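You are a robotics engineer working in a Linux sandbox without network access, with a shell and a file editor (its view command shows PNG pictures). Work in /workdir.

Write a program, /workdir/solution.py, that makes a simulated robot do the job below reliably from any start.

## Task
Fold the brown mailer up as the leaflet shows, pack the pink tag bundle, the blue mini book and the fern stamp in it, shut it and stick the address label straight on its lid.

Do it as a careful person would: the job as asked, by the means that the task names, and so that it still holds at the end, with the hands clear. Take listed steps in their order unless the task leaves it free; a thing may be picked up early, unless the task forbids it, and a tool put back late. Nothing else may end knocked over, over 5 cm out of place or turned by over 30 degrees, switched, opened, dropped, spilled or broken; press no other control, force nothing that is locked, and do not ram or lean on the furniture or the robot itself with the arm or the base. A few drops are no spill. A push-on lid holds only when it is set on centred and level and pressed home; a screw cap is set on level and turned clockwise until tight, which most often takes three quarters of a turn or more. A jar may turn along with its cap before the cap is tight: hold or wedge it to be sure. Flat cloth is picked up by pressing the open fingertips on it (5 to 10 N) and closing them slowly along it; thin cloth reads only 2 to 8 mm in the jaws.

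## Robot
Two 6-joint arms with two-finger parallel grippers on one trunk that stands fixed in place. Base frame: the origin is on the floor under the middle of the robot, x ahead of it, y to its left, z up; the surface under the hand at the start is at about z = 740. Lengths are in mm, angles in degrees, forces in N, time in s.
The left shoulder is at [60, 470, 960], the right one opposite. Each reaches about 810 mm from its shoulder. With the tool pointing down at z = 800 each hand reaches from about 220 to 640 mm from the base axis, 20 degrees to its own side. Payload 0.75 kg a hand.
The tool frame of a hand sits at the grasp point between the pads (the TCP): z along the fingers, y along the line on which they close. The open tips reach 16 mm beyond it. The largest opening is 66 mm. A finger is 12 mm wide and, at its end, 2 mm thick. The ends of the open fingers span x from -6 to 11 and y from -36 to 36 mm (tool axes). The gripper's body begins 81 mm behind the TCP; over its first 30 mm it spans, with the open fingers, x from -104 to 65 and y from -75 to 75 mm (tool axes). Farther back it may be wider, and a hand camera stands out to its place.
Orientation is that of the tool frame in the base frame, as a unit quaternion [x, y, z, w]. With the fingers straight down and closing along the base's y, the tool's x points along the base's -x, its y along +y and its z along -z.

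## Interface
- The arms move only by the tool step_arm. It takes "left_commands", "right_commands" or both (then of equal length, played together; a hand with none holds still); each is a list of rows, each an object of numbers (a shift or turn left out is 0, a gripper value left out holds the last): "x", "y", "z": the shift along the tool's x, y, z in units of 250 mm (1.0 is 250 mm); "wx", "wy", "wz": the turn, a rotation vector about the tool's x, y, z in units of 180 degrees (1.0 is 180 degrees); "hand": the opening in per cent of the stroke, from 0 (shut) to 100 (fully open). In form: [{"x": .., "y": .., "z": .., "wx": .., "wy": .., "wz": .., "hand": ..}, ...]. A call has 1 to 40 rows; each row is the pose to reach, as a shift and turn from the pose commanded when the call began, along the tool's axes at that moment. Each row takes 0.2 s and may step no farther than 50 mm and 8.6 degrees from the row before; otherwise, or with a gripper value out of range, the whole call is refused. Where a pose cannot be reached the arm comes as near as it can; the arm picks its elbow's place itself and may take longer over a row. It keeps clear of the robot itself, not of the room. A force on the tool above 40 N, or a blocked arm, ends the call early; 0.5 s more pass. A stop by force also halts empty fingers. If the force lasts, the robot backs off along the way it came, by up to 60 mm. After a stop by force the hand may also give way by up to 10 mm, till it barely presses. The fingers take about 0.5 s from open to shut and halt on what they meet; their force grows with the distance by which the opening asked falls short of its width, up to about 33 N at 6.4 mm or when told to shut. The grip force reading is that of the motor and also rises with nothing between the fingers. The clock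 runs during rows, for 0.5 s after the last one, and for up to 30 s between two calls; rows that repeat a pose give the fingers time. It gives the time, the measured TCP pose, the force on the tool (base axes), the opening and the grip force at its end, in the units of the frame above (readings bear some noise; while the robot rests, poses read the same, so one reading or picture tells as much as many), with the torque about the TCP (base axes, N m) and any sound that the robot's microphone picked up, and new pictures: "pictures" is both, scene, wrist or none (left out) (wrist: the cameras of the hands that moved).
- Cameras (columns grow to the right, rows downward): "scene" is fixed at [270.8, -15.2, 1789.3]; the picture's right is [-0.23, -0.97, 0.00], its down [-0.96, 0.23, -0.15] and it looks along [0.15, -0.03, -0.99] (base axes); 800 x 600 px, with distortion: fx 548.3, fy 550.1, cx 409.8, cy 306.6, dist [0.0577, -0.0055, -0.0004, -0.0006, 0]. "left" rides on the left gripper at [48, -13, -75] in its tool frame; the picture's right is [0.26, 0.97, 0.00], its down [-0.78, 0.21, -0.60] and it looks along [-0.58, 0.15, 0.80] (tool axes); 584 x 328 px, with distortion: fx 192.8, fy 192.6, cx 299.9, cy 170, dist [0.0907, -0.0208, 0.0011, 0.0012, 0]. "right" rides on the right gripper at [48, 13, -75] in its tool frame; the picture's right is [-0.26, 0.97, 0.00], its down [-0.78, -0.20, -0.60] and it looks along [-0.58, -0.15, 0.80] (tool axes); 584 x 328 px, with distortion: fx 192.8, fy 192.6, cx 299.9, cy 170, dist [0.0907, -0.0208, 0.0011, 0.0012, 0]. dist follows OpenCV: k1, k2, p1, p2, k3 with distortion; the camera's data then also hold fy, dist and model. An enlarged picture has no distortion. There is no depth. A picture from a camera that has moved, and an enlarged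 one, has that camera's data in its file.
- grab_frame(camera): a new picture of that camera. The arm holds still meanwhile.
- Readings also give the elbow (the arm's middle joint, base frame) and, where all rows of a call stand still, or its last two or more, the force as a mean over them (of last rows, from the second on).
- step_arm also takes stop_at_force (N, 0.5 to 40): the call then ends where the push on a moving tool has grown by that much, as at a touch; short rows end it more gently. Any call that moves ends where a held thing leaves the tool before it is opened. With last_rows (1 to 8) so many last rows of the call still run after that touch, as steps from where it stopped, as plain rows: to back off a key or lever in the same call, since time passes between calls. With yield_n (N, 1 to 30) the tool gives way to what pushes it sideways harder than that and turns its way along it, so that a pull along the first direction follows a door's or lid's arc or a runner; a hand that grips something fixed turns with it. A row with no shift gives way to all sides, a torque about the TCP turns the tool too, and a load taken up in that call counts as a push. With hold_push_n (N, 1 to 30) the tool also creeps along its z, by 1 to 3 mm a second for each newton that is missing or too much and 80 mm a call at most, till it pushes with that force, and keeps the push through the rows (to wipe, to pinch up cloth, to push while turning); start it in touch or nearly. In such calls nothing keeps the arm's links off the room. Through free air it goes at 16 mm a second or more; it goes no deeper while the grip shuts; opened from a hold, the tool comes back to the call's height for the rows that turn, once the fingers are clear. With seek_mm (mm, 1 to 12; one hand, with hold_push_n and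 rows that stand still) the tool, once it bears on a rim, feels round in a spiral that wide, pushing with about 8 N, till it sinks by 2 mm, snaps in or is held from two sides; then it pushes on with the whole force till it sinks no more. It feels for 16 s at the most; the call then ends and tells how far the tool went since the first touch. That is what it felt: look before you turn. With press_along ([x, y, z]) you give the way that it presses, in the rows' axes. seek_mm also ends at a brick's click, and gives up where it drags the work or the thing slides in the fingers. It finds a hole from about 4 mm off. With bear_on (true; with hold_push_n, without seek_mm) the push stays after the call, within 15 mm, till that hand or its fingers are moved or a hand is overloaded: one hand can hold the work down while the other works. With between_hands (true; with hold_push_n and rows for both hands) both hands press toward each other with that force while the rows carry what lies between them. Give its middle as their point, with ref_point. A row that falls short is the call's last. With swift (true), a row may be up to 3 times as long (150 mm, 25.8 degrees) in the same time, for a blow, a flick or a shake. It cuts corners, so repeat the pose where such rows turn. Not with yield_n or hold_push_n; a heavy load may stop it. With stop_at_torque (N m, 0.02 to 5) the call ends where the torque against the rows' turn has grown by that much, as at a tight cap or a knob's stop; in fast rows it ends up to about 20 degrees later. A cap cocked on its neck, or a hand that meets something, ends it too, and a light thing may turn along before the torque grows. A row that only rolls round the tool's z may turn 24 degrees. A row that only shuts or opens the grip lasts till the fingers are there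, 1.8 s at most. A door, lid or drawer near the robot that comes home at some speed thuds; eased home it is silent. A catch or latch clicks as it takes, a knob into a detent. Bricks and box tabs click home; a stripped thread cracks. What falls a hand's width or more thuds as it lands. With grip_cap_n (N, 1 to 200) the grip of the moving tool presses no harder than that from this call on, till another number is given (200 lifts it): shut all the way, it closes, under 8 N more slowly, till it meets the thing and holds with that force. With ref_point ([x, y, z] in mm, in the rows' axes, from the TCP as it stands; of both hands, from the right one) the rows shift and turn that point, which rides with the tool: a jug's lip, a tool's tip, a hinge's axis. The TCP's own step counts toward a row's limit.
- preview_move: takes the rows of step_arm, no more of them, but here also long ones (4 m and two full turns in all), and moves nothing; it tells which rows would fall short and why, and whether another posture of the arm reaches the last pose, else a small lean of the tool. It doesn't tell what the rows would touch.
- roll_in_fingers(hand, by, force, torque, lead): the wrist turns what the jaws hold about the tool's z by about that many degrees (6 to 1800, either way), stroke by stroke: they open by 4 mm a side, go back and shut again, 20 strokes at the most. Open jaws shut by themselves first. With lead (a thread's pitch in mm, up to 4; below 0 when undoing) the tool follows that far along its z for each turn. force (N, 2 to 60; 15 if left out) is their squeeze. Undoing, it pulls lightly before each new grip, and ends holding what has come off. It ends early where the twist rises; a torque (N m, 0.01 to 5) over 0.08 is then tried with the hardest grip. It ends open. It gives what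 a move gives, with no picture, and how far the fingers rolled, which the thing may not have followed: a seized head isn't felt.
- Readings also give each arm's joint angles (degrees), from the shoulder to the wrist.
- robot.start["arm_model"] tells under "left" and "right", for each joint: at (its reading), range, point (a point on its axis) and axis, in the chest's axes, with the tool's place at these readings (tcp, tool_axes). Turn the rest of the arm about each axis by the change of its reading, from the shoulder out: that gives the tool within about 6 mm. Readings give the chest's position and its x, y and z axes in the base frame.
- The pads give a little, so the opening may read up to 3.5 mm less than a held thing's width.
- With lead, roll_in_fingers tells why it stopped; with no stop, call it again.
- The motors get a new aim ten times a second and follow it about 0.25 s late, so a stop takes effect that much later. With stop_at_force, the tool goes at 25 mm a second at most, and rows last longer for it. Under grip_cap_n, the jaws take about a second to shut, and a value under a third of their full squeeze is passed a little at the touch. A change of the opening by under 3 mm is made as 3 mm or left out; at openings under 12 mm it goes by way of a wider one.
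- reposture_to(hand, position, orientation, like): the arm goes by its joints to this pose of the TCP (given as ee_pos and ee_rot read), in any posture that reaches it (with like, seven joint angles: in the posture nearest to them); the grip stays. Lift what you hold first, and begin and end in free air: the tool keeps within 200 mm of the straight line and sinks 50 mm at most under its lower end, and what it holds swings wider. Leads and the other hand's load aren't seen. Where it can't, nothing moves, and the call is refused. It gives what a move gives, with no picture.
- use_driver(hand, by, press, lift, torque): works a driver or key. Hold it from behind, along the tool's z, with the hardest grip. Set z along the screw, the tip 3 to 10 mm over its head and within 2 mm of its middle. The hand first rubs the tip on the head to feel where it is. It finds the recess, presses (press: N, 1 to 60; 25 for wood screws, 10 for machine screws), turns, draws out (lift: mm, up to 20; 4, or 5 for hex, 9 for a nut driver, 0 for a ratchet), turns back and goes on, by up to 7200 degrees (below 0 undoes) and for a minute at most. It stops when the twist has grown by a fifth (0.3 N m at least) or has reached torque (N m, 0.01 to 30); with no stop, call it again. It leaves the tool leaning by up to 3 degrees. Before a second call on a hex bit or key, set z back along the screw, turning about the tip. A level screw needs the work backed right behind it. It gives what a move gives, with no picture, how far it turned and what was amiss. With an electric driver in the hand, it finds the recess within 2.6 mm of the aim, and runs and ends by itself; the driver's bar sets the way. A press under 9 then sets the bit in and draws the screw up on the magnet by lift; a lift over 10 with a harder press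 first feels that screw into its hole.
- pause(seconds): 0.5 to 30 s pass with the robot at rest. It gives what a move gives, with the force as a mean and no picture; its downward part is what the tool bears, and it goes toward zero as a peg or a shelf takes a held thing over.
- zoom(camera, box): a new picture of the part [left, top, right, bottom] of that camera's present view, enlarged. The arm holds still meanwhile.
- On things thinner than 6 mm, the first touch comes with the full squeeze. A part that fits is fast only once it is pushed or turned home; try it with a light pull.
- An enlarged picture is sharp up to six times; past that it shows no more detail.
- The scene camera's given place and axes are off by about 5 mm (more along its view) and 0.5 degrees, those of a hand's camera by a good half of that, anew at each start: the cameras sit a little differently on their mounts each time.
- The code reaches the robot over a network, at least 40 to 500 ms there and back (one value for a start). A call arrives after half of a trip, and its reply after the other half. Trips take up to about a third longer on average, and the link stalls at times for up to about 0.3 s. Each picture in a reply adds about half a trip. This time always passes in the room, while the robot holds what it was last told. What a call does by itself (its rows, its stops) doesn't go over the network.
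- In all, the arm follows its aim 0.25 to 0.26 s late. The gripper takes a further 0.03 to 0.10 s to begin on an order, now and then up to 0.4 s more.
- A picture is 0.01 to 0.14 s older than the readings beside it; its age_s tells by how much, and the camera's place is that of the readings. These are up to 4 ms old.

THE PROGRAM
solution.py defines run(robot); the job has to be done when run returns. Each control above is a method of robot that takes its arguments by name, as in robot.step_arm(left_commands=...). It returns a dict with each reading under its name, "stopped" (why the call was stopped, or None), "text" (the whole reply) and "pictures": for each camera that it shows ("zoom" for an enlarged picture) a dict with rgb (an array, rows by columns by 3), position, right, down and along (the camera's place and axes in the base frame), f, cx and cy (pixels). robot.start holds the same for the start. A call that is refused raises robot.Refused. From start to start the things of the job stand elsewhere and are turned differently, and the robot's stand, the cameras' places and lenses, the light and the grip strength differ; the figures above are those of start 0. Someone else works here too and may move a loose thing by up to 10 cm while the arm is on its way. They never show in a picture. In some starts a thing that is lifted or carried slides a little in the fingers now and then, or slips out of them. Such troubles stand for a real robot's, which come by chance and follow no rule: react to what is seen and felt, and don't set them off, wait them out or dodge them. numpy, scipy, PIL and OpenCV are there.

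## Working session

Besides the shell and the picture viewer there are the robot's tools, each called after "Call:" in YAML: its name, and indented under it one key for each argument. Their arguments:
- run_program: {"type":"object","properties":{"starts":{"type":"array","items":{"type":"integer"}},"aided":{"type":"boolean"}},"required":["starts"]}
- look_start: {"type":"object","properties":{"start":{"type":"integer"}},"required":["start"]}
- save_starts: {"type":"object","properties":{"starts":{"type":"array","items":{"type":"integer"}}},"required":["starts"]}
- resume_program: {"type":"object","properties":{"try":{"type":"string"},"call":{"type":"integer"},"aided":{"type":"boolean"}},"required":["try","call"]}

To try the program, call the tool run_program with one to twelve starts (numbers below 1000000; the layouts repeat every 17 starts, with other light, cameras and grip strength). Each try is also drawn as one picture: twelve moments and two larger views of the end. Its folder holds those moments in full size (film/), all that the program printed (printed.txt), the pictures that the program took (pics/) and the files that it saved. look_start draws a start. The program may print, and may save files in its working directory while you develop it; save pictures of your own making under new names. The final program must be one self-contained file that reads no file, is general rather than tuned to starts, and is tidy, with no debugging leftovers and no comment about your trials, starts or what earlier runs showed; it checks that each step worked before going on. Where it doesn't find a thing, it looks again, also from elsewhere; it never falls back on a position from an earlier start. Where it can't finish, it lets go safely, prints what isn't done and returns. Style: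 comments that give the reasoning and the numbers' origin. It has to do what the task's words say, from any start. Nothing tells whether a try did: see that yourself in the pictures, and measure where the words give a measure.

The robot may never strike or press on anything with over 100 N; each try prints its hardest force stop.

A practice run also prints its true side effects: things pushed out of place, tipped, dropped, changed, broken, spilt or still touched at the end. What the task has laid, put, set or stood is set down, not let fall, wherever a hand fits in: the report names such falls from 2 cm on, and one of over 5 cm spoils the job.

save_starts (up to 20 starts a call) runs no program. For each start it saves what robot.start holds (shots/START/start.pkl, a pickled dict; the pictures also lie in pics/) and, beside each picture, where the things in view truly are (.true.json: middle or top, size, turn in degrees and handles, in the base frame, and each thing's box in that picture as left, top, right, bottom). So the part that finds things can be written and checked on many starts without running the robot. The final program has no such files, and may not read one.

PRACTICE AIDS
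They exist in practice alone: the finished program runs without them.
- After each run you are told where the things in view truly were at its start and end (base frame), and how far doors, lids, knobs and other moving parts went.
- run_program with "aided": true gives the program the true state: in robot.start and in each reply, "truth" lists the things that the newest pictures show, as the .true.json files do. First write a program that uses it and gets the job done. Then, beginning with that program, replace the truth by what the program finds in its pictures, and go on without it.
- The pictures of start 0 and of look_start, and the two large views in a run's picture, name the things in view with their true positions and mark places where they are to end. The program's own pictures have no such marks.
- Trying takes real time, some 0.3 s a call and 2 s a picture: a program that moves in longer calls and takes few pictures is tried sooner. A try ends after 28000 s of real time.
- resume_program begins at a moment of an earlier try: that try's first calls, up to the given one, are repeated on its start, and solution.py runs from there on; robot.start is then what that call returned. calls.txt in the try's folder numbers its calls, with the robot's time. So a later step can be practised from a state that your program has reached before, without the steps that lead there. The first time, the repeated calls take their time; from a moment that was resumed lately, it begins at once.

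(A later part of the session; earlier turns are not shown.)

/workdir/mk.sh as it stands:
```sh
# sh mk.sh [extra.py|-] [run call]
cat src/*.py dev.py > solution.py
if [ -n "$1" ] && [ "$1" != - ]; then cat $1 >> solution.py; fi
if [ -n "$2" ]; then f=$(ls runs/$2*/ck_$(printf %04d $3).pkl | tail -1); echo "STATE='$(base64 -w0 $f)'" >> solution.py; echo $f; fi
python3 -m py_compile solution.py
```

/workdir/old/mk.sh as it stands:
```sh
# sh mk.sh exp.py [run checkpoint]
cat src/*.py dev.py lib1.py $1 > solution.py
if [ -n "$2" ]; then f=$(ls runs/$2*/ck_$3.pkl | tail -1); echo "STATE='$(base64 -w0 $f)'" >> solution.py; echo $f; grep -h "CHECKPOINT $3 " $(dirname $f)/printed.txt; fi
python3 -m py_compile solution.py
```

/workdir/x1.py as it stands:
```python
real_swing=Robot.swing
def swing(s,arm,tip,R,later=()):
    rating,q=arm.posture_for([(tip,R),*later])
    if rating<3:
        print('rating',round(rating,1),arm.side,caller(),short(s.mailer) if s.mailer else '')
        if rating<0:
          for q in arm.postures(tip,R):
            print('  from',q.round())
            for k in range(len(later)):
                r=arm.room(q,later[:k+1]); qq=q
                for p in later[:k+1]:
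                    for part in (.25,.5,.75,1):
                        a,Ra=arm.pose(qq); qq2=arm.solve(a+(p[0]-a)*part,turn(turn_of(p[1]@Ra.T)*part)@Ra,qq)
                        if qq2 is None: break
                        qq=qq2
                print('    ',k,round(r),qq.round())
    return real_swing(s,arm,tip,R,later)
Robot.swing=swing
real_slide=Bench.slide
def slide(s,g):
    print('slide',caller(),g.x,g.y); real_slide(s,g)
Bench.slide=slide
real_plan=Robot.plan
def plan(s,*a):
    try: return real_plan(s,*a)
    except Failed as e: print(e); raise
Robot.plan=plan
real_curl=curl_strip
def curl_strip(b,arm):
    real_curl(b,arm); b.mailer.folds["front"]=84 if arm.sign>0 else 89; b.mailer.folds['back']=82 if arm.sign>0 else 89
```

```bash
cd /workdir && ls runs | tail -14; ls runs/079_start121 | head; awk '$1>=700 && $1<=720' runs/079_start121/trace.txt | cut -c1-330
```

```text
077_start100
078_start100
079_start112
079_start113
079_start114
079_start115
079_start116
079_start117
079_start118
079_start119
079_start120
079_start121
079_start128
079_start145
calls.txt
ck_0076.pkl
ck_0095.pkl
ck_0155.pkl
ck_0195.pkl
ck_0219.pkl
ck_0238.pkl
ck_0291.pkl
ck_0332.pkl
ck_0356.pkl
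701 press:1296 l tip [-26.  36.  13.] miss [-0.9 -0.1  0.4] F [ 1. -1.  2.] w 0.0
702 settle:585 l tip [-25.  36.  11.] miss [-0.2 -0.3 -1.4] F [-0. -2.  2.] w 0.0
703 settle:585 l tip [-26.  38.  12.] miss [-1.   1.6 -0.3] F [ 4. -4. -4.] w 0.0
704 settle:585 l tip [-26.  38.  11.] miss [-0.9  2.4 -1.5] F [-2.  4.  3.] w 0.0
705 press:1298 l tip [-26.  36.   3.] miss [-0.7 -0.4 -0.7] F [-3.  4. 19.] w 0.0
709 curl_strip:1690 r tip [ -35. -226.   28.] miss [-0.4 -0.5  0.2] F [-2. -3.  3.] w 65.8
710 curl_strip:1692 r tip [ -33. -170.   55.] miss [ 1.7 -1.2  0.1] F [ 1. -1. -4.] w 66.0
711 curl_strip:1693 r tip [ -37. -190.   39.] miss [-1.7  4.5  3. ] F [1. 7. 1.] w 2.3
712 curl_strip:1696 r tip [-37. -85. 111.] miss [-2.1 -3.5 -7.2] F [ -6. -13.  -5.] w 2.1
714 curl_strip:1698 r tip [ -37. -145.   98.] miss [-1.8  0.8 -6.6] F [ 4. 11. -9.] w 2.1
715 ungrip:1218 r tip [ -38. -145.   98.] miss [0. 0. 0.] F [0. 1. 0.] w 33.1
716 let_go:1237 r tip [ -37. -146.   98.] miss [ 0.4 -1.  -0.1] F [0. 0. 0.] w 33.1
717 ungrip:1218 r tip [ -37. -146.   98.] miss [ 0.3 -0.6 -0.1] F [0. 1. 0.] w 53.1
718 leave:1209 r tip [ -14. -352.  237.] miss [1.4 1.3 1.7] F [4. 3. 1.] w 53.1
719 leave:1209 l tip [-25. 289. 240.] miss [-0.1 -0.3  5.4] F [ 0. -2. -3.] w 0.0
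```

```bash
cd /workdir && ls runs/079_start121 | grep -v ck_; grep -n -E "^ *(70[4-9]|71[0-6])[ :.]" runs/079_start121/calls.txt | cut -c1-400; grep -h -i "hardest\|force stop" -r runs/079_start121/*.txt | head; sed -n 1,80p dev.py
```

```text
calls.txt
film
film.png
look_0070.pkl
look_0072.pkl
look_0074.pkl
look_0076.pkl
look_0095.pkl
look_0114.pkl
look_0122.pkl
look_0155.pkl
look_0162.pkl
look_0195.pkl
look_0201.pkl
look_0219.pkl
look_0238.pkl
look_0256.pkl
look_0264.pkl
look_0291.pkl
look_0299.pkl
look_0317.pkl
look_0332.pkl
look_0339.pkl
look_0356.pkl
look_0369.pkl
look_0388.pkl
look_0396.pkl
look_0409.pkl
look_0427.pkl
look_0433.pkl
look_0447.pkl
look_0465.pkl
look_0472.pkl
look_0508.pkl
look_0516.pkl
look_0530.pkl
look_0542.pkl
look_0547.pkl
look_0559.pkl
look_0567.pkl
look_0575.pkl
look_0584.pkl
look_0594.pkl
look_0605.pkl
look_0613.pkl
look_0621.pkl
look_0656.pkl
look_0664.pkl
look_0699.pkl
look_0707.pkl
look_0726.pkl
look_0734.pkl
look_0747.pkl
look_0755.pkl
look_0763.pkl
look_0773.pkl
look_0783.pkl
look_0785.pkl
look_0788.pkl
look_0796.pkl
look_0799.pkl
look_0813.pkl
look_0815.pkl
look_0818.pkl
look_0827.pkl
look_0830.pkl
look_0844.pkl
look_0846.pkl
look_0849.pkl
look_0856.pkl
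look_0859.pkl
look_0874.pkl
look_0877.pkl
look_0884.pkl
look_0901.pkl
look_0916.pkl
look_0923.pkl
look_0941.pkl
look_0949.pkl
look_0957.pkl
look_0963.pkl
look_0974.pkl
look_0976.pkl
look_0982.pkl
look_0991.pkl
look_1025.pkl
look_1026.pkl
pics
printed.txt
solution.py
trace.txt
704:704 1254.8 s step_arm
705:705 1257.1 s step_arm
706:706 1257.2 s zoom
707:707 1257.4 s zoom
708:708 1259.5 s reposture_to
709:709 1262.4 s step_arm
710:710 1265.1 s step_arm
711:711 1267.6 s step_arm
712:712 1271.8 s step_arm
713:713 1278.5 s pause
714:714 1280.5 s step_arm
715:715 1282.2 s step_arm
716:716 1283.0 s step_arm

# ---- dev helpers
import pickle,base64,os,io,traceback,time,sys
np.set_printoptions(precision=1, suppress=True, linewidth=220)
PEEK=False; STATE=None; TRUTH=False; STOP_AT=None; MOCKED=False; CAP=0
class Spy:
    def __init__(s,r): s.r=r; s.start=r.start; s.Refused=r.Refused; s.n=0; s.truth={}; s.t=0; s.pics=[]; s.count=0; s.all=[]
    def __getattr__(s,name):
        f=getattr(s.r,name)
        def g(**k):
            r=f(**k); s.n+=1; s.t=r.get('t',s.t)
            if name in('zoom','grab_frame'): s.truth.update({t['name']:t for t in r.get('truth') or []}); s.pics.append(s.n)
            for p in r.get('pictures',{}).values(): p['idx']=s.count; s.count+=1
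            for l in r['text'].split('\n'):
                if name in('step_arm','reposture_to') and not l.startswith(('t:','left_','right_','chest','left joints','right joints','taken','stops so far')) and l and not MOCKED: print('  NOTE',s.n,l[:200])
            return r
        return g
def part_name(t):
    w=t['name'].split()[2:]; s={'left':' L','right':' R'}.get(w[0],''); w=' '.join(w[1:] if s else w)
    return {'front wall':'front','back wall':'back','tuck flap':'flap','lid wing':'wing','outer wall':'outer','wall top':'top','inner wall':'inner'}.get(w,w)+s
def centre_of(n):
    o=np.array(PANELS[n][3],float); return (o.min(0)+o.max(0))/2
def true_state(T,guess):
    m=T.get('brown mailer')
    if m is None: return None,set()
    parts={part_name(t):t for t in T.values() if 'now' in t and t['name'].startswith('brown')}
    M=Mailer(m['centre'][0],m['centre'][1],wrap(m['yaw']+90),{**guess,**{n:t['now'] for n,t in parts.items()}})
    free=set()
    for n in parts:
        p=PANELS[n][0]
        while p!='bottom': free.add(p); p=PANELS[p][0]
    free=sorted(free-set(parts))
    if free:
        from scipy.optimize import least_squares
        f=lambda x:np.concatenate([M.copy(dict(zip(free,x))).point(n,*centre_of(n))-vec(*t['centre']) for n,t in parts.items()]+[0.02*(x-[M.folds[n] for n in free])])
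        M.folds.update(zip(free,least_squares(f,[M.folds[n] for n in free]).x))
    M.tilt=m.get('tilt',0)
    return M,set(parts)|set(free)
def mine(b,p):
    c,off=b.OFF; return turn(Z*off[2])@(vec(*p)-c)+c+vec(off[0],off[1],0)
def short(M,known=NAMES,skip=True):
    return ' '.join('%s=%.0f%s'%(n.replace('front','F').replace('back','B').replace('ear','e').replace('inner','i').replace('outer','o').replace('top','t').replace('wing','w').replace(' ',''),M.folds[n],'?'*(n not in known)) for n in NAMES if abs(M.folds[n])>1.5)+' @%.0f,%.0f,%.1f'%(M.x,M.y,M.yaw)
def caller():
    f=sys._getframe(1); out=[]
    while f:
        n=f.f_code.co_name
        if n not in('track','look','<lambda>','until','run','real_run','wrapped','<module>','<listcomp>','<genexpr>') and n in globals() or n in('moved','hold','clamp','steady','slide'): out.append(n)
        f=f.f_back
    return '<'.join(out[:3])
def record(b,kind,shots,**more):
    if MOCKED: return
    d=dict(kind=kind,shots=[(s.idx,s.arm and s.arm.side,s.arm and s.q) for s in shots],scene_error=b.scene_error,
           arms={a.side:dict(offsets=a.offsets,mount=a.mount,q=a.q,duty=b.duty[a],width=a.width) for a in b.arms},truth=dict(b.link.truth),OFF=getattr(b,'OFF',None),**more)
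    with open('look_%04d.pkl'%b.link.n,'wb') as f: pickle.dump(d,f)
real_shot=Shot.__init__; TAKEN=[]
def shot_init(s,picture,arm=None):
    real_shot(s,picture,arm); s.idx=picture.get('idx'); TAKEN.append((s.idx,arm and arm.side,arm and arm.q))
Shot.__init__=shot_init
def plain(M): return M and (M.x,M.y,M.yaw,dict(M.folds))
real_shots=Bench.shots
def spy_shots(b,points):
    b.link.truth.clear(); b.taken=real_shots(b,points); return b.taken
Bench.shots=spy_shots
real_track=globals().get('track'); real_follow=follow; QS=[]
def follow(*a):
    out=real_follow(*a); QS.append(round(float(out[1]),2)); return out
def track(b,mailer,loose):
    if MOCKED: b.shots(mailer.outline()); return mailer
    t0=time.process_time(); seen=None; QS.clear()
    if real_track:
        try: seen=real_track(b,mailer,loose)
        except Failed as e:
            print('  track failed',e)
            if not TRUTH: record(b,'track',b.taken,prior=plain(mailer),loose=loose,true=None,known=set(),where=caller()); raise
    else: b.shots(mailer.outline())
    shots=b.taken; pics=list(b.link.pics); dt=time.process_time()-t0
    T,known=true_state(b.link.truth,(seen or mailer).folds)
    if TRUTH and (T is None or set(loose[:4])-known):
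        for c in('scene','left','right'): b.link.grab_frame(camera=c)
        T,known=true_state(b.link.truth,(seen or mailer).folds)
```

```bash
cd /workdir && cat mk_mock.sh; cp solution.py old/final_080.py; cmp solution.py <(cat src/*.py) && echo clean
```

```text
export OMP_NUM_THREADS=1; sh mk.sh x1.py; python3 mock.py "$@" 2>&1 | grep -v '^     \|^  from\|^slide\|roll_strip\|raise_back\|bend_back\|^$'; sh mk.sh
clean
```

Call:
run_program:
  starts: [200,201,202,203,204,205,206,207,208,209,210,211]

```text
start 200: the program ran to its end; ended at 1691 s after 970 calls; force stops 0; side effects: none; picture: runs/080_start200/film.png
truly, at the start (base frame, mm): brown mailer middle [314.0, -12.0, 741.0], turned -112.0 degrees; pink tag bundle middle [476.0, 329.0, 748.0], turned -91.0 degrees; brown mailer inside top [317.0, -13.0, 743.0], turned -112.0 degrees; blue mini book middle [547.0, 353.0, 748.0], turned -86.0 degrees; fern stamp middle [371.0, 286.0, 748.0], turned -13.0 degrees; address label middle [408.0, -386.0, 815.0], turned -73.0 degrees; brown mailer left inner wall middle [392.0, 182.0, 741.0], turned to 0.0 degrees (shut 90.0, open 0.0); brown mailer left wall top middle [377.0, 146.0, 741.0], turned to 0.0 degrees (shut 90.0, open 0.0); brown mailer front wall middle [223.0, 25.0, 741.0], turned to 0.0 degrees (shut 90.0, open 0.0); brown mailer right outer wall middle [265.0, -132.0, 741.0], turned to 0.0 degrees (shut 90.0, open 0.0); brown mailer right front ear middle [180.0, -85.0, 741.0], turned to -0.0 degrees (shut 90.0, open 0.0); brown mailer back wall middle [405.0, -48.0, 741.0], turned to -0.0 degrees (shut 90.0, open 0.0); brown mailer right wall top middle [250.0, -169.0, 741.0], turned to 0.0 degrees (shut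 90.0, open 0.0); brown mailer right back ear middle [360.0, -157.0, 741.0], turned to 0.0 degrees (shut 90.0, open 0.0); brown mailer left outer wall middle [362.0, 109.0, 741.0], turned to 0.0 degrees (shut 90.0, open 0.0); brown mailer right inner wall middle [236.0, -205.0, 741.0], turned to 0.0 degrees (shut 90.0, open 0.0)
truly, at the end (base frame, mm): brown mailer middle [374.0, -25.0, 741.0], turned -88.0 degrees; brown mailer inside top [378.0, -25.0, 743.0], turned -88.0 degrees; blue mini book middle [379.0, -24.0, 767.0], turned -178.0 degrees; fern stamp middle [383.0, -26.0, 784.0], turned -179.0 degrees; address label middle [374.0, -47.0, 814.0], turned -89.0 degrees; label feeder middle [445.0, -375.0, 777.0], turned -73.0 degrees; brown mailer right wall top middle [376.0, -115.0, 815.0], turned to 80.9 degrees (shut 90.0, open 0.0); brown mailer left wall top middle [372.0, 65.0, 815.0], turned to 82.2 degrees (shut 90.0, open 0.0); brown mailer right front ear middle [342.0, -116.0, 777.0], turned to 89.6 degrees (shut 90.0, open 0.0); brown mailer right outer wall middle [377.0, -118.0, 778.0], turned to 89.7 degrees (shut 90.0, open 0.0); brown mailer right inner wall middle [376.0, -111.0, 780.0], turned to 98.5 degrees (shut 90.0, open 0.0); brown mailer right lid wing middle [378.0, -102.0, 785.0], turned to 100.0 degrees (shut 90.0, open 0.0); brown mailer left front ear middle [337.0, 64.0, 777.0], turned to 89.6 degrees (shut 90.0, open 0.0); brown mailer left outer wall middle [372.0, 69.0, 778.0], turned to 89.7 degrees (shut 90.0, open 0.0); brown mailer left inner wall middle [372.0, 61.0, 779.0], turned to 97.2 degrees (shut 90.0, open 0.0); brown mailer right back ear middle [410.0, -114.0, 776.0], turned to 89.6 degrees (shut 90.0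, open 0.0)
truly, parts that move: brown mailer left inner wall turns from 90 (shut) to 0 (open) degrees: 0 at the start, 0 to 109.4 on the way, 97.2 at the end; brown mailer left wall top turns from 90 (shut) to 0 (open) degrees: 0 at the start, -1.2 to 96.8 on the way, 82.2 at the end; brown mailer front wall turns from 90 (shut) to 0 (open) degrees: 0 at the start, 0 to 147.5 on the way, 89.4 at the end; brown mailer right outer wall turns from 90 (shut) to 0 (open) degrees: 0 at the start, -1.2 to 90.4 on the way, 89.7 at the end; brown mailer right front ear turns from 90 (shut) to 0 (open) degrees: -0 at the start, -29.6 to 142.8 on the way, 89.6 at the end; brown mailer back wall turns from 90 (shut) to 0 (open) degrees: -0 at the start, -0 to 154.8 on the way, 90.7 at the end; brown mailer right wall top turns from 90 (shut) to 0 (open) degrees: 0 at the start, -0.2 to 99.7 on the way, 80.9 at the end; brown mailer right back ear turns from 90 (shut) to 0 (open) degrees: 0 at the start, -50.4 to 149.4 on the way, 89.6 at the end
the blue mini book is not between the jaws; letting go and looking again
The label lies 1 degrees off straight.
The mailer is folded, packed, shut and labelled.

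start 201: the program ran to its end; ended at 1919 s after 934 calls; force stops 0; side effects: none; picture: runs/080_start201/film.png
truly, at the start (base frame, mm): brown mailer middle [291.0, -12.0, 741.0], turned -109.0 degrees; pink tag bundle middle [418.0, 371.0, 748.0], turned 78.0 degrees; brown mailer inside top [295.0, -13.0, 743.0], turned -109.0 degrees; blue mini book middle [528.0, 382.0, 748.0], turned -106.0 degrees; fern stamp middle [305.0, 393.0, 748.0], turned 147.0 degrees; address label middle [356.0, -355.0, 815.0], turned -91.0 degrees; brown mailer front wall middle [198.0, 20.0, 741.0], turned to 0.0 degrees (shut 90.0, open 0.0); brown mailer back wall middle [383.0, -44.0, 741.0], turned to -0.0 degrees (shut 90.0, open 0.0); brown mailer right outer wall middle [248.0, -135.0, 741.0], turned to 0.0 degrees (shut 90.0, open 0.0); brown mailer left outer wall middle [333.0, 111.0, 741.0], turned to 0.0 degrees (shut 90.0, open 0.0); brown mailer right back ear middle [343.0, -155.0, 741.0], turned to 0.0 degrees (shut 90.0, open 0.0); brown mailer left front ear middle [238.0, 131.0, 741.0], turned to -0.0 degrees (shut 90.0, open 0.0); brown mailer left back ear middle [421.0, 67.0, 741.0], turned to 0.0 degrees (shut 90.0, open 0.0); brown mailer right wall top middle [235.0, -173.0, 741.0], turned to 0.0 degrees (shut 90.0, open 0.0); brown mailer left wall top middle [346.0, 148.0, 741.0], turned to 0.0 degrees (shut 90.0, open 0.0); brown mailer lid middle [474.0, -76.0, 741.0], turned to -0.0 degrees (shut 90.0, open 0.0)
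truly, at the end (base frame, mm): brown mailer middle [366.0, -23.0, 741.0], turned -88.0 degrees; pink tag bundle middle [372.0, -22.0, 751.0], turned 2.0 degrees; brown mailer inside top [370.0, -23.0, 743.0], turned -88.0 degrees; blue mini book middle [364.0, -19.0, 767.0], turned -178.0 degrees; fern stamp middle [366.0, -22.0, 784.0], turned 2.0 degrees; address label middle [369.0, -45.0, 814.0], turned -89.0 degrees; label feeder middle [394.0, -356.0, 777.0], turned -91.0 degrees; brown mailer right wall top middle [370.0, -113.0, 815.0], turned to 81.8 degrees (shut 90.0, open 0.0); brown mailer left wall top middle [363.0, 67.0, 815.0], turned to 81.3 degrees (shut 90.0, open 0.0); brown mailer right front ear middle [336.0, -114.0, 777.0], turned to 89.6 degrees (shut 90.0, open 0.0); brown mailer right outer wall middle [370.0, -116.0, 778.0], turned to 89.7 degrees (shut 90.0, open 0.0); brown mailer right inner wall middle [370.0, -109.0, 780.0], turned to 97.6 degrees (shut 90.0, open 0.0); brown mailer left outer wall middle [363.0, 71.0, 778.0], turned to 89.7 degrees (shut 90.0, open 0.0); brown mailer left front ear middle [329.0, 66.0, 777.0], turned to 89.6 degrees (shut 90.0, open 0.0); brown mailer right lid wing middle [371.0, -100.0, 785.0], turned to 100.6 degrees (shut 90.0, open 0.0); brown mailer left inner wall middle [363.0, 64.0, 780.0], turned to 98.1 degrees (shut 90.0, open 0.0)
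truly, parts that move: brown mailer front wall turns from 90 (shut) to 0 (open) degrees: 0 at the start, 0 to 154.6 on the way, 89.4 at the end; brown mailer back wall turns from 90 (shut) to 0 (open) degrees: -0 at the start, -0 to 151.1 on the way, 90.7 at the end; brown mailer right outer wall turns from 90 (shut) to 0 (open) degrees: 0 at the start, -1.1 to 90.4 on the way, 89.7 at the end; brown mailer left outer wall turns from 90 (shut) to 0 (open) degrees: 0 at the start, -0.1 to 92 on the way, 89.7 at the end; brown mailer right back ear turns from 90 (shut) to 0 (open) degrees: 0 at the start, -19.9 to 149 on the way, 89.6 at the end; brown mailer left front ear turns from 90 (shut) to 0 (open) degrees: -0 at the start, -56.9 to 146.2 on the way, 89.6 at the end; brown mailer left back ear turns from 90 (shut) to 0 (open) degrees: 0 at the start, -40.2 to 150.5 on the way, 89.6 at the end; brown mailer right wall top turns from 90 (shut) to 0 (open) degrees: 0 at the start, -1.1 to 98.3 on the way, 81.8 at the end
The label lies 1 degrees off straight.
The mailer is folded, packed, shut and labelled.

start 202: the program ran to its end; ended at 1942 s after 958 calls; force stops 0; side effects: none; picture: runs/080_start202/film.png
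truly, at the start (base frame, mm): brown mailer middle [310.0, 61.0, 741.0], turned -79.0 degrees; pink tag bundle middle [501.0, 339.0, 748.0], turned -115.0 degrees; brown mailer inside top [314.0, 62.0, 743.0], turned -79.0 degrees; blue mini book middle [600.0, 365.0, 748.0], turned 80.0 degrees; fern stamp middle [373.0, 380.0, 748.0], turned -32.0 degrees; address label middle [467.0, -340.0, 815.0], turned -101.0 degrees; brown mailer right outer wall middle [334.0, -66.0, 741.0], turned to 0.0 degrees (shut 90.0, open 0.0); brown mailer right back ear middle [427.0, -36.0, 741.0], turned to 0.0 degrees (shut 90.0, open 0.0); brown mailer right wall top middle [342.0, -105.0, 741.0], turned to 0.0 degrees (shut 90.0, open 0.0); brown mailer back wall middle [406.0, 80.0, 741.0], turned to -0.0 degrees (shut 90.0, open 0.0); brown mailer right front ear middle [237.0, -72.0, 741.0], turned to -0.0 degrees (shut 90.0, open 0.0); brown mailer right inner wall middle [349.0, -144.0, 741.0], turned to 0.0 degrees (shut 90.0, open 0.0); brown mailer front wall middle [214.0, 43.0, 741.0], turned to 0.0 degrees (shut 90.0, open 0.0); brown mailer right lid wing middle [522.0, -10.0, 741.0], turned to 0.0 degrees (shut 90.0, open 0.0); brown mailer lid middle [501.0, 98.0, 741.0], turned to -0.0 degrees (shut 90.0, open 0.0); brown mailer left back ear middle [383.0, 195.0, 741.0], turned to 0.0 degrees (shut 90.0, open 0.0)
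truly, at the end (base frame, mm): brown mailer middle [369.0, -31.0, 741.0], turned -90.0 degrees; pink tag bundle middle [372.0, -28.0, 751.0], turned 179.0 degrees; brown mailer inside top [373.0, -31.0, 743.0], turned -90.0 degrees; blue mini book middle [370.0, -31.0, 767.0], turned -1.0 degrees; fern stamp middle [372.0, -30.0, 784.0], turned -179.0 degrees; address label middle [369.0, -52.0, 814.0], turned -90.0 degrees; brown mailer right wall top middle [369.0, -121.0, 815.0], turned to 80.9 degrees (shut 90.0, open 0.0); label feeder middle [505.0, -347.0, 777.0], turned -101.0 degrees; brown mailer left wall top middle [370.0, 59.0, 815.0], turned to 79.9 degrees (shut 90.0, open 0.0); brown mailer right front ear middle [335.0, -121.0, 777.0], turned to 89.6 degrees (shut 90.0, open 0.0); brown mailer right outer wall middle [369.0, -125.0, 778.0], turned to 89.7 degrees (shut 90.0, open 0.0); brown mailer right inner wall middle [369.0, -117.0, 780.0], turned to 98.4 degrees (shut 90.0, open 0.0); brown mailer left outer wall middle [370.0, 62.0, 778.0], turned to 89.7 degrees (shut 90.0, open 0.0); brown mailer left front ear middle [336.0, 59.0, 777.0], turned to 89.6 degrees (shut 90.0, open 0.0); brown mailer right lid wing middle [371.0, -108.0, 785.0], turned to 100.8 degrees (shut 90.0, open 0.0); brown mailer left inner wall middle [370.0, 55.0, 780.0], turned to 99.4 degrees (shut 90.0, open 0.0)
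truly, parts that move: brown mailer right outer wall turns from 90 (shut) to 0 (open) degrees: 0 at the start, -0.6 to 90.4 on the way, 89.7 at the end; brown mailer right back ear turns from 90 (shut) to 0 (open) degrees: 0 at the start, -27.7 to 150.2 on the way, 89.6 at the end; brown mailer right wall top turns from 90 (shut) to 0 (open) degrees: 0 at the start, -0.9 to 98.3 on the way, 80.9 at the end; brown mailer back wall turns from 90 (shut) to 0 (open) degrees: -0 at the start, -0 to 154.3 on the way, 90.7 at the end; brown mailer right front ear turns from 90 (shut) to 0 (open) degrees: -0 at the start, -28.3 to 145.8 on the way, 89.6 at the end; brown mailer right inner wall turns from 90 (shut) to 0 (open) degrees: 0 at the start, 0 to 106.4 on the way, 98.4 at the end; brown mailer front wall turns from 90 (shut) to 0 (open) degrees: 0 at the start, 0 to 147.3 on the way, 89.4 at the end; brown mailer right lid wing turns from 90 (shut) to 0 (open) degrees: 0 at the start, -0.2 to 172 on the way, 100.8 at the end
The label lies 0 degrees off straight.
The mailer is folded, packed, shut and labelled.

start 203: the program ran to its end; ended at 1681 s after 939 calls; force stops 1, the hardest at 40 N; side effects: none; picture: runs/080_start203/film.png
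truly, at the start (base frame, mm): brown mailer middle [332.0, -29.0, 741.0], turned -87.0 degrees; pink tag bundle middle [447.0, 400.0, 748.0], turned -108.0 degrees; brown mailer inside top [336.0, -29.0, 743.0], turned -87.0 degrees; blue mini book middle [540.0, 340.0, 748.0], turned 75.0 degrees; fern stamp middle [297.0, 290.0, 748.0], turned -36.0 degrees; address label middle [380.0, -379.0, 815.0], turned -65.0 degrees; brown mailer left inner wall middle [319.0, 180.0, 741.0], turned to 0.0 degrees (shut 90.0, open 0.0); brown mailer left wall top middle [322.0, 141.0, 741.0], turned to 0.0 degrees (shut 90.0, open 0.0); brown mailer left outer wall middle [324.0, 101.0, 741.0], turned to 0.0 degrees (shut 90.0, open 0.0); brown mailer left back ear middle [421.0, 94.0, 741.0], turned to 0.0 degrees (shut 90.0, open 0.0); brown mailer right outer wall middle [339.0, -159.0, 741.0], turned to 0.0 degrees (shut 90.0, open 0.0); brown mailer right wall top middle [342.0, -199.0, 741.0], turned to 0.0 degrees (shut 90.0, open 0.0); brown mailer right back ear middle [435.0, -141.0, 741.0], turned to 0.0 degrees (shut 90.0, open 0.0); brown mailer back wall middle [430.0, -23.0, 741.0], turned to -0.0 degrees (shut 90.0, open 0.0); brown mailer right front ear middle [242.0, -152.0, 741.0], turned to -0.0 degrees (shut 90.0, open 0.0); brown mailer front wall middle [234.0, -35.0, 741.0], turned to 0.0 degrees (shut 90.0, open 0.0)
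truly, at the end (base frame, mm): brown mailer middle [373.0, -24.0, 741.0], turned -91.0 degrees; pink tag bundle middle [377.0, -26.0, 751.0], turned 179.0 degrees; brown mailer inside top [377.0, -24.0, 743.0], turned -91.0 degrees; blue mini book middle [378.0, -22.0, 767.0], turned 0.0 degrees; fern stamp middle [375.0, -22.0, 784.0], turned -180.0 degrees; address label middle [372.0, -45.0, 814.0], turned -92.0 degrees; label feeder middle [414.0, -363.0, 777.0], turned -65.0 degrees; brown mailer right wall top middle [371.0, -114.0, 815.0], turned to 82.5 degrees (shut 90.0, open 0.0); brown mailer left wall top middle [375.0, 66.0, 815.0], turned to 81.2 degrees (shut 90.0, open 0.0); brown mailer right front ear middle [337.0, -113.0, 777.0], turned to 89.6 degrees (shut 90.0, open 0.0); brown mailer right outer wall middle [371.0, -117.0, 778.0], turned to 89.7 degrees (shut 90.0, open 0.0); brown mailer left front ear middle [341.0, 67.0, 777.0], turned to 89.6 degrees (shut 90.0, open 0.0); brown mailer left outer wall middle [376.0, 70.0, 778.0], turned to 89.7 degrees (shut 90.0, open 0.0); brown mailer right inner wall middle [371.0, -110.0, 779.0], turned to 96.9 degrees (shut 90.0, open 0.0); brown mailer left inner wall middle [375.0, 62.0, 780.0], turned to 98.1 degrees (shut 90.0, open 0.0); brown mailer right lid wing middle [373.0, -101.0, 785.0], turned to 100.6 degrees (shut 90.0, open 0.0)
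truly, parts that move: brown mailer left inner wall turns from 90 (shut) to 0 (open) degrees: 0 at the start, -0.1 to 110.1 on the way, 98.1 at the end; brown mailer left wall top turns from 90 (shut) to 0 (open) degrees: 0 at the start, -1.2 to 97.8 on the way, 81.2 at the end; brown mailer left outer wall turns from 90 (shut) to 0 (open) degrees: 0 at the start, 0 to 91.1 on the way, 89.7 at the end; brown mailer left back ear turns from 90 (shut) to 0 (open) degrees: 0 at the start, -29.1 to 150.6 on the way, 89.6 at the end; brown mailer right outer wall turns from 90 (shut) to 0 (open) degrees: 0 at the start, -1.4 to 90.8 on the way, 89.7 at the end; brown mailer right wall top turns from 90 (shut) to 0 (open) degrees: 0 at the start, -0.9 to 98.3 on the way, 82.5 at the end; brown mailer right back ear turns from 90 (shut) to 0 (open) degrees: 0 at the start, -50.5 to 150.8 on the way, 89.6 at the end; brown mailer back wall turns from 90 (shut) to 0 (open) degrees: -0 at the start, -0 to 154.7 on the way, 90.7 at the end
stopped in row 1 (left hand): the force on the tool passed its limit at 40 N (the readings are from after the stop); the commanded pose is now the measured one; letting go and looking again
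stopped in row 5 (left hand): the held thing left the tool; the commanded pose is now the measured one; letting go and looking again
The label lies 1 degrees off straight.
The mailer is folded, packed, shut and labelled.

start 204: the program ran to its end; ended at 1662 s after 930 calls; force stops 0; side effects: none; picture: runs/080_start204/film.png
truly, at the start (base frame, mm): brown mailer middle [313.0, -26.0, 741.0], turned -113.0 degrees; pink tag bundle middle [476.0, 286.0, 748.0], turned -85.0 degrees; brown mailer inside top [317.0, -27.0, 743.0], turned -113.0 degrees; blue mini book middle [567.0, 329.0, 748.0], turned -153.0 degrees; fern stamp middle [393.0, 274.0, 748.0], turned 42.0 degrees; address label middle [495.0, -375.0, 815.0], turned -71.0 degrees; brown mailer back wall middle [404.0, -64.0, 741.0], turned to -0.0 degrees (shut 90.0, open 0.0); brown mailer right back ear middle [357.0, -172.0, 741.0], turned to 0.0 degrees (shut 90.0, open 0.0); brown mailer right outer wall middle [263.0, -146.0, 741.0], turned to 0.0 degrees (shut 90.0, open 0.0); brown mailer front wall middle [223.0, 12.0, 741.0], turned to 0.0 degrees (shut 90.0, open 0.0); brown mailer left back ear middle [448.0, 45.0, 741.0], turned to 0.0 degrees (shut 90.0, open 0.0); brown mailer lid middle [493.0, -101.0, 741.0], turned to -0.0 degrees (shut 90.0, open 0.0); brown mailer left outer wall middle [364.0, 94.0, 741.0], turned to 0.0 degrees (shut 90.0, open 0.0); brown mailer right wall top middle [248.0, -183.0, 741.0], turned to 0.0 degrees (shut 90.0, open 0.0); brown mailer right front ear middle [179.0, -97.0, 741.0], turned to -0.0 degrees (shut 90.0, open 0.0); brown mailer right lid wing middle [451.0, -202.0, 741.0], turned to 0.0 degrees (shut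 90.0, open 0.0)
truly, at the end (base frame, mm): brown mailer middle [361.0, -22.0, 741.0], turned -91.0 degrees; brown mailer inside top [365.0, -22.0, 743.0], turned -91.0 degrees; blue mini book middle [363.0, -20.0, 767.0], turned 179.0 degrees; fern stamp middle [364.0, -20.0, 784.0], turned -1.0 degrees; address label middle [359.0, -42.0, 814.0], turned -91.0 degrees; brown mailer right wall top middle [359.0, -112.0, 815.0], turned to 81.2 degrees (shut 90.0, open 0.0); brown mailer left wall top middle [363.0, 68.0, 815.0], turned to 80.3 degrees (shut 90.0, open 0.0); brown mailer right outer wall middle [359.0, -115.0, 778.0], turned to 89.7 degrees (shut 90.0, open 0.0); brown mailer right front ear middle [325.0, -111.0, 777.0], turned to 89.6 degrees (shut 90.0, open 0.0); label feeder middle [530.0, -362.0, 777.0], turned -71.0 degrees; brown mailer right inner wall middle [359.0, -108.0, 780.0], turned to 98.2 degrees (shut 90.0, open 0.0); brown mailer left front ear middle [329.0, 69.0, 777.0], turned to 89.6 degrees (shut 90.0, open 0.0); brown mailer left outer wall middle [363.0, 72.0, 778.0], turned to 89.7 degrees (shut 90.0, open 0.0); brown mailer right lid wing middle [361.0, -99.0, 785.0], turned to 100.0 degrees (shut 90.0, open 0.0); brown mailer left inner wall middle [363.0, 65.0, 780.0], turned to 99.1 degrees (shut 90.0, open 0.0); brown mailer right back ear middle [392.0, -113.0, 776.0], turned to 89.6 degrees (shut 90.0, open 0.0)
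truly, parts that move: brown mailer back wall turns from 90 (shut) to 0 (open) degrees: -0 at the start, -0 to 148 on the way, 90.7 at the end; brown mailer right back ear turns from 90 (shut) to 0 (open) degrees: 0 at the start, -27.8 to 149.3 on the way, 89.6 at the end; brown mailer right outer wall turns from 90 (shut) to 0 (open) degrees: 0 at the start, -0.2 to 90.4 on the way, 89.7 at the end; brown mailer front wall turns from 90 (shut) to 0 (open) degrees: 0 at the start, 0 to 151.5 on the way, 89.4 at the end; brown mailer left back ear turns from 90 (shut) to 0 (open) degrees: 0 at the start, -13.1 to 149.7 on the way, 89.6 at the end; brown mailer lid turns from 90 (shut) to 0 (open) degrees: -0 at the start, -2.8 to 91.5 on the way, 91.5 at the end; brown mailer left outer wall turns from 90 (shut) to 0 (open) degrees: 0 at the start, 0 to 92.2 on the way, 89.7 at the end; brown mailer right wall top turns from 90 (shut) to 0 (open) degrees: 0 at the start, -1 to 98.3 on the way, 81.2 at the end
The label lies 0 degrees off straight.
The mailer is folded, packed, shut and labelled.

start 205: the program ran to its end; ended at 1866 s after 939 calls; force stops 0; side effects: none; picture: runs/080_start205/film.png
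truly, at the start (base frame, mm): brown mailer middle [297.0, 7.0, 741.0], turned -95.0 degrees; pink tag bundle middle [409.0, 372.0, 748.0], turned -71.0 degrees; brown mailer inside top [301.0, 7.0, 743.0], turned -95.0 degrees; blue mini book middle [505.0, 379.0, 748.0], turned -99.0 degrees; fern stamp middle [319.0, 349.0, 748.0], turned -8.0 degrees; address label middle [422.0, -306.0, 815.0], turned -98.0 degrees; brown mailer front wall middle [200.0, 16.0, 741.0], turned to 0.0 degrees (shut 90.0, open 0.0); brown mailer right outer wall middle [285.0, -122.0, 741.0], turned to 0.0 degrees (shut 90.0, open 0.0); brown mailer back wall middle [395.0, -2.0, 741.0], turned to -0.0 degrees (shut 90.0, open 0.0); brown mailer right front ear middle [190.0, -101.0, 741.0], turned to -0.0 degrees (shut 90.0, open 0.0); brown mailer right back ear middle [382.0, -119.0, 741.0], turned to 0.0 degrees (shut 90.0, open 0.0); brown mailer right wall top middle [281.0, -162.0, 741.0], turned to 0.0 degrees (shut 90.0, open 0.0); brown mailer left outer wall middle [310.0, 136.0, 741.0], turned to 0.0 degrees (shut 90.0, open 0.0); brown mailer left front ear middle [212.0, 133.0, 741.0], turned to -0.0 degrees (shut 90.0, open 0.0); brown mailer left back ear middle [405.0, 115.0, 741.0], turned to 0.0 degrees (shut 90.0, open 0.0); brown mailer right inner wall middle [277.0, -201.0, 741.0], turned to 0.0 degrees (shut 90.0, open 0.0)
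truly, at the end (base frame, mm): brown mailer middle [373.0, -16.0, 741.0], turned -90.0 degrees; pink tag bundle middle [379.0, -19.0, 751.0], turned -180.0 degrees; brown mailer inside top [377.0, -16.0, 743.0], turned -90.0 degrees; blue mini book middle [376.0, -15.0, 767.0], turned -179.0 degrees; fern stamp middle [383.0, -17.0, 784.0], turned 178.0 degrees; address label middle [371.0, -36.0, 814.0], turned -92.0 degrees; label feeder middle [459.0, -311.0, 777.0], turned -98.0 degrees; brown mailer right wall top middle [372.0, -106.0, 815.0], turned to 81.5 degrees (shut 90.0, open 0.0); brown mailer left wall top middle [373.0, 74.0, 815.0], turned to 81.0 degrees (shut 90.0, open 0.0); brown mailer right front ear middle [338.0, -106.0, 777.0], turned to 89.6 degrees (shut 90.0, open 0.0); brown mailer right outer wall middle [372.0, -110.0, 778.0], turned to 89.7 degrees (shut 90.0, open 0.0); brown mailer left front ear middle [339.0, 74.0, 777.0], turned to 89.6 degrees (shut 90.0, open 0.0); brown mailer right inner wall middle [372.0, -103.0, 780.0], turned to 97.9 degrees (shut 90.0, open 0.0); brown mailer left outer wall middle [373.0, 77.0, 778.0], turned to 89.7 degrees (shut 90.0, open 0.0); brown mailer right lid wing middle [374.0, -93.0, 785.0], turned to 101.0 degrees (shut 90.0, open 0.0); brown mailer left inner wall middle [373.0, 70.0, 780.0], turned to 98.3 degrees (shut 90.0, open 0.0)
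truly, parts that move: brown mailer front wall turns from 90 (shut) to 0 (open) degrees: 0 at the start, 0 to 154.7 on the way, 89.4 at the end; brown mailer right outer wall turns from 90 (shut) to 0 (open) degrees: 0 at the start, -0.6 to 90.6 on the way, 89.7 at the end; brown mailer back wall turns from 90 (shut) to 0 (open) degrees: -0 at the start, -0 to 154.1 on the way, 90.7 at the end; brown mailer right front ear turns from 90 (shut) to 0 (open) degrees: -0 at the start, -57.3 to 144.4 on the way, 89.6 at the end; brown mailer right back ear turns from 90 (shut) to 0 (open) degrees: 0 at the start, -28 to 152.4 on the way, 89.6 at the end; brown mailer right wall top turns from 90 (shut) to 0 (open) degrees: 0 at the start, -1 to 98.2 on the way, 81.5 at the end; brown mailer left outer wall turns from 90 (shut) to 0 (open) degrees: 0 at the start, 0 to 91.7 on the way, 89.7 at the end; brown mailer left front ear turns from 90 (shut) to 0 (open) degrees: -0 at the start, -57.3 to 144.6 on the way, 89.6 at the end
stopped in row 6 (left hand): the held thing left the tool; the commanded pose is now the measured one; letting go and looking again
The label lies 2 degrees off straight.
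The mailer is folded, packed, shut and labelled.

start 206: the program ran to its end; ended at 1846 s after 997 calls; force stops 0; side effects: none; picture: runs/080_start206/film.png
truly, at the start (base frame, mm): brown mailer middle [288.0, 17.0, 741.0], turned -87.0 degrees; pink tag bundle middle [434.0, 333.0, 748.0], turned -90.0 degrees; brown mailer inside top [292.0, 17.0, 743.0], turned -87.0 degrees; blue mini book middle [545.0, 329.0, 748.0], turned 68.0 degrees; fern stamp middle [336.0, 392.0, 748.0], turned -90.0 degrees; address label middle [378.0, -333.0, 815.0], turned -109.0 degrees; brown mailer right back ear middle [391.0, -96.0, 741.0], turned to 0.0 degrees (shut 90.0, open 0.0); brown mailer back wall middle [386.0, 22.0, 741.0], turned to -0.0 degrees (shut 90.0, open 0.0); brown mailer right outer wall middle [295.0, -113.0, 741.0], turned to 0.0 degrees (shut 90.0, open 0.0); brown mailer right wall top middle [297.0, -153.0, 741.0], turned to 0.0 degrees (shut 90.0, open 0.0); brown mailer right lid wing middle [488.0, -83.0, 741.0], turned to 0.0 degrees (shut 90.0, open 0.0); brown mailer lid middle [482.0, 27.0, 741.0], turned to -0.0 degrees (shut 90.0, open 0.0); brown mailer right inner wall middle [299.0, -192.0, 741.0], turned to 0.0 degrees (shut 90.0, open 0.0); brown mailer right front ear middle [198.0, -106.0, 741.0], turned to -0.0 degrees (shut 90.0, open 0.0); brown mailer front wall middle [191.0, 11.0, 741.0], turned to 0.0 degrees (shut 90.0, open 0.0); brown mailer left back ear middle [379.0, 139.0, 741.0], turned to 0.0 degrees (shut 90.0, open 0.0)
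truly, at the end (base frame, mm): brown mailer middle [367.0, -22.0, 741.0], turned -91.0 degrees; pink tag bundle middle [369.0, -21.0, 751.0], turned -180.0 degrees; brown mailer inside top [371.0, -22.0, 743.0], turned -91.0 degrees; blue mini book middle [369.0, -21.0, 767.0], turned 0.0 degrees; fern stamp middle [371.0, -21.0, 784.0], turned 180.0 degrees; address label middle [365.0, -44.0, 814.0], turned -90.0 degrees; label feeder middle [414.0, -345.0, 777.0], turned -109.0 degrees; brown mailer right wall top middle [366.0, -112.0, 815.0], turned to 82.9 degrees (shut 90.0, open 0.0); brown mailer left wall top middle [368.0, 68.0, 815.0], turned to 81.1 degrees (shut 90.0, open 0.0); brown mailer right front ear middle [332.0, -112.0, 777.0], turned to 89.6 degrees (shut 90.0, open 0.0); brown mailer right outer wall middle [366.0, -116.0, 778.0], turned to 89.7 degrees (shut 90.0, open 0.0); brown mailer left front ear middle [334.0, 68.0, 777.0], turned to 89.6 degrees (shut 90.0, open 0.0); brown mailer right inner wall middle [366.0, -109.0, 779.0], turned to 96.5 degrees (shut 90.0, open 0.0); brown mailer left outer wall middle [368.0, 71.0, 778.0], turned to 89.7 degrees (shut 90.0, open 0.0); brown mailer right lid wing middle [368.0, -99.0, 785.0], turned to 101.0 degrees (shut 90.0, open 0.0); brown mailer left inner wall middle [368.0, 64.0, 780.0], turned to 98.3 degrees (shut 90.0, open 0.0)
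truly, parts that move: brown mailer right back ear turns from 90 (shut) to 0 (open) degrees: 0 at the start, -20.8 to 149.6 on the way, 89.6 at the end; brown mailer back wall turns from 90 (shut) to 0 (open) degrees: -0 at the start, -0 to 151.6 on the way, 90.7 at the end; brown mailer right outer wall turns from 90 (shut) to 0 (open) degrees: 0 at the start, -0.9 to 90.4 on the way, 89.7 at the end; brown mailer right wall top turns from 90 (shut) to 0 (open) degrees: 0 at the start, -1.6 to 98.2 on the way, 82.9 at the end; brown mailer right lid wing turns from 90 (shut) to 0 (open) degrees: 0 at the start, -0.1 to 172 on the way, 101 at the end; brown mailer lid turns from 90 (shut) to 0 (open) degrees: -0 at the start, -2.6 to 91.5 on the way, 91.5 at the end; brown mailer right inner wall turns from 90 (shut) to 0 (open) degrees: 0 at the start, 0 to 106.9 on the way, 96.5 at the end; brown mailer right front ear turns from 90 (shut) to 0 (open) degrees: -0 at the start, -46.3 to 147.2 on the way, 89.6 at the end
stopped in row 5 (left hand): the held thing left the tool; the commanded pose is now the measured one; letting go and looking again
stopped in row 15 (left hand): the held thing left the tool; the commanded pose is now the measured one; letting go and looking again
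The label lies 0 degrees off straight.
The mailer is folded, packed, shut and labelled.

start 207: the program ran to its end; ended at 1603 s after 942 calls; force stops 0; side effects: none; picture: runs/080_start207/film.png
truly, at the start (base frame, mm): brown mailer middle [312.0, 33.0, 741.0], turned -69.0 degrees; pink tag bundle middle [489.0, 337.0, 748.0], turned -91.0 degrees; brown mailer inside top [316.0, 35.0, 743.0], turned -69.0 degrees; blue mini book middle [568.0, 337.0, 748.0], turned -81.0 degrees; fern stamp middle [389.0, 274.0, 748.0], turned 96.0 degrees; address label middle [434.0, -364.0, 815.0], turned -100.0 degrees; brown mailer right front ear middle [263.0, -111.0, 741.0], turned to -0.0 degrees (shut 90.0, open 0.0); brown mailer right outer wall middle [358.0, -88.0, 741.0], turned to 0.0 degrees (shut 90.0, open 0.0); brown mailer front wall middle [221.0, -1.0, 741.0], turned to 0.0 degrees (shut 90.0, open 0.0); brown mailer right wall top middle [372.0, -126.0, 741.0], turned to 0.0 degrees (shut 90.0, open 0.0); brown mailer left lid wing middle [456.0, 204.0, 741.0], turned to 0.0 degrees (shut 90.0, open 0.0); brown mailer left back ear middle [361.0, 177.0, 741.0], turned to 0.0 degrees (shut 90.0, open 0.0); brown mailer right inner wall middle [386.0, -163.0, 741.0], turned to 0.0 degrees (shut 90.0, open 0.0); brown mailer right back ear middle [444.0, -43.0, 741.0], turned to 0.0 degrees (shut 90.0, open 0.0); brown mailer back wall middle [404.0, 68.0, 741.0], turned to -0.0 degrees (shut 90.0, open 0.0); brown mailer left inner wall middle [239.0, 229.0, 741.0], turned to 0.0 degrees (shut 90.0, open 0.0)
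truly, at the end (base frame, mm): brown mailer middle [364.0, -19.0, 741.0], turned -88.0 degrees; pink tag bundle middle [368.0, -18.0, 751.0], turned -178.0 degrees; brown mailer inside top [368.0, -19.0, 743.0], turned -88.0 degrees; blue mini book middle [369.0, -16.0, 767.0], turned -179.0 degrees; fern stamp middle [368.0, -19.0, 784.0], turned 1.0 degrees; address label middle [366.0, -43.0, 814.0], turned -89.0 degrees; label feeder middle [472.0, -371.0, 777.0], turned -100.0 degrees; brown mailer left wall top middle [362.0, 71.0, 815.0], turned to 81.3 degrees (shut 90.0, open 0.0); brown mailer right wall top middle [367.0, -109.0, 815.0], turned to 82.5 degrees (shut 90.0, open 0.0); brown mailer right front ear middle [333.0, -110.0, 777.0], turned to 89.6 degrees (shut 90.0, open 0.0); brown mailer right outer wall middle [367.0, -112.0, 778.0], turned to 89.7 degrees (shut 90.0, open 0.0); brown mailer left outer wall middle [362.0, 75.0, 778.0], turned to 89.7 degrees (shut 90.0, open 0.0); brown mailer left front ear middle [328.0, 70.0, 777.0], turned to 89.6 degrees (shut 90.0, open 0.0); brown mailer right inner wall middle [367.0, -105.0, 779.0], turned to 96.9 degrees (shut 90.0, open 0.0); brown mailer left inner wall middle [362.0, 68.0, 780.0], turned to 98.1 degrees (shut 90.0, open 0.0); brown mailer right lid wing middle [368.0, -96.0, 785.0], turned to 100.3 degrees (shut 90.0, open 0.0)
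truly, parts that move: brown mailer right front ear turns from 90 (shut) to 0 (open) degrees: -0 at the start, -34.4 to 146.3 on the way, 89.6 at the end; brown mailer right outer wall turns from 90 (shut) to 0 (open) degrees: 0 at the start, -0.2 to 90.3 on the way, 89.7 at the end; brown mailer front wall turns from 90 (shut) to 0 (open) degrees: 0 at the start, 0 to 148.6 on the way, 89.4 at the end; brown mailer right wall top turns from 90 (shut) to 0 (open) degrees: 0 at the start, -0.5 to 98.3 on the way, 82.5 at the end; brown mailer left lid wing turns from 90 (shut) to 0 (open) degrees: 0 at the start, -10.2 to 172 on the way, 100.2 at the end; brown mailer left back ear turns from 90 (shut) to 0 (open) degrees: 0 at the start, -16.1 to 153.2 on the way, 89.6 at the end; brown mailer right inner wall turns from 90 (shut) to 0 (open) degrees: 0 at the start, 0 to 106.1 on the way, 96.9 at the end; brown mailer right back ear turns from 90 (shut) to 0 (open) degrees: 0 at the start, -33.4 to 152.3 on the way, 89.6 at the end
The label lies 1 degrees off straight.
The mailer is folded, packed, shut and labelled.

start 208: the program ran to its end; ended at 1892 s after 933 calls; force stops 0; side effects: none; picture: runs/080_start208/film.png
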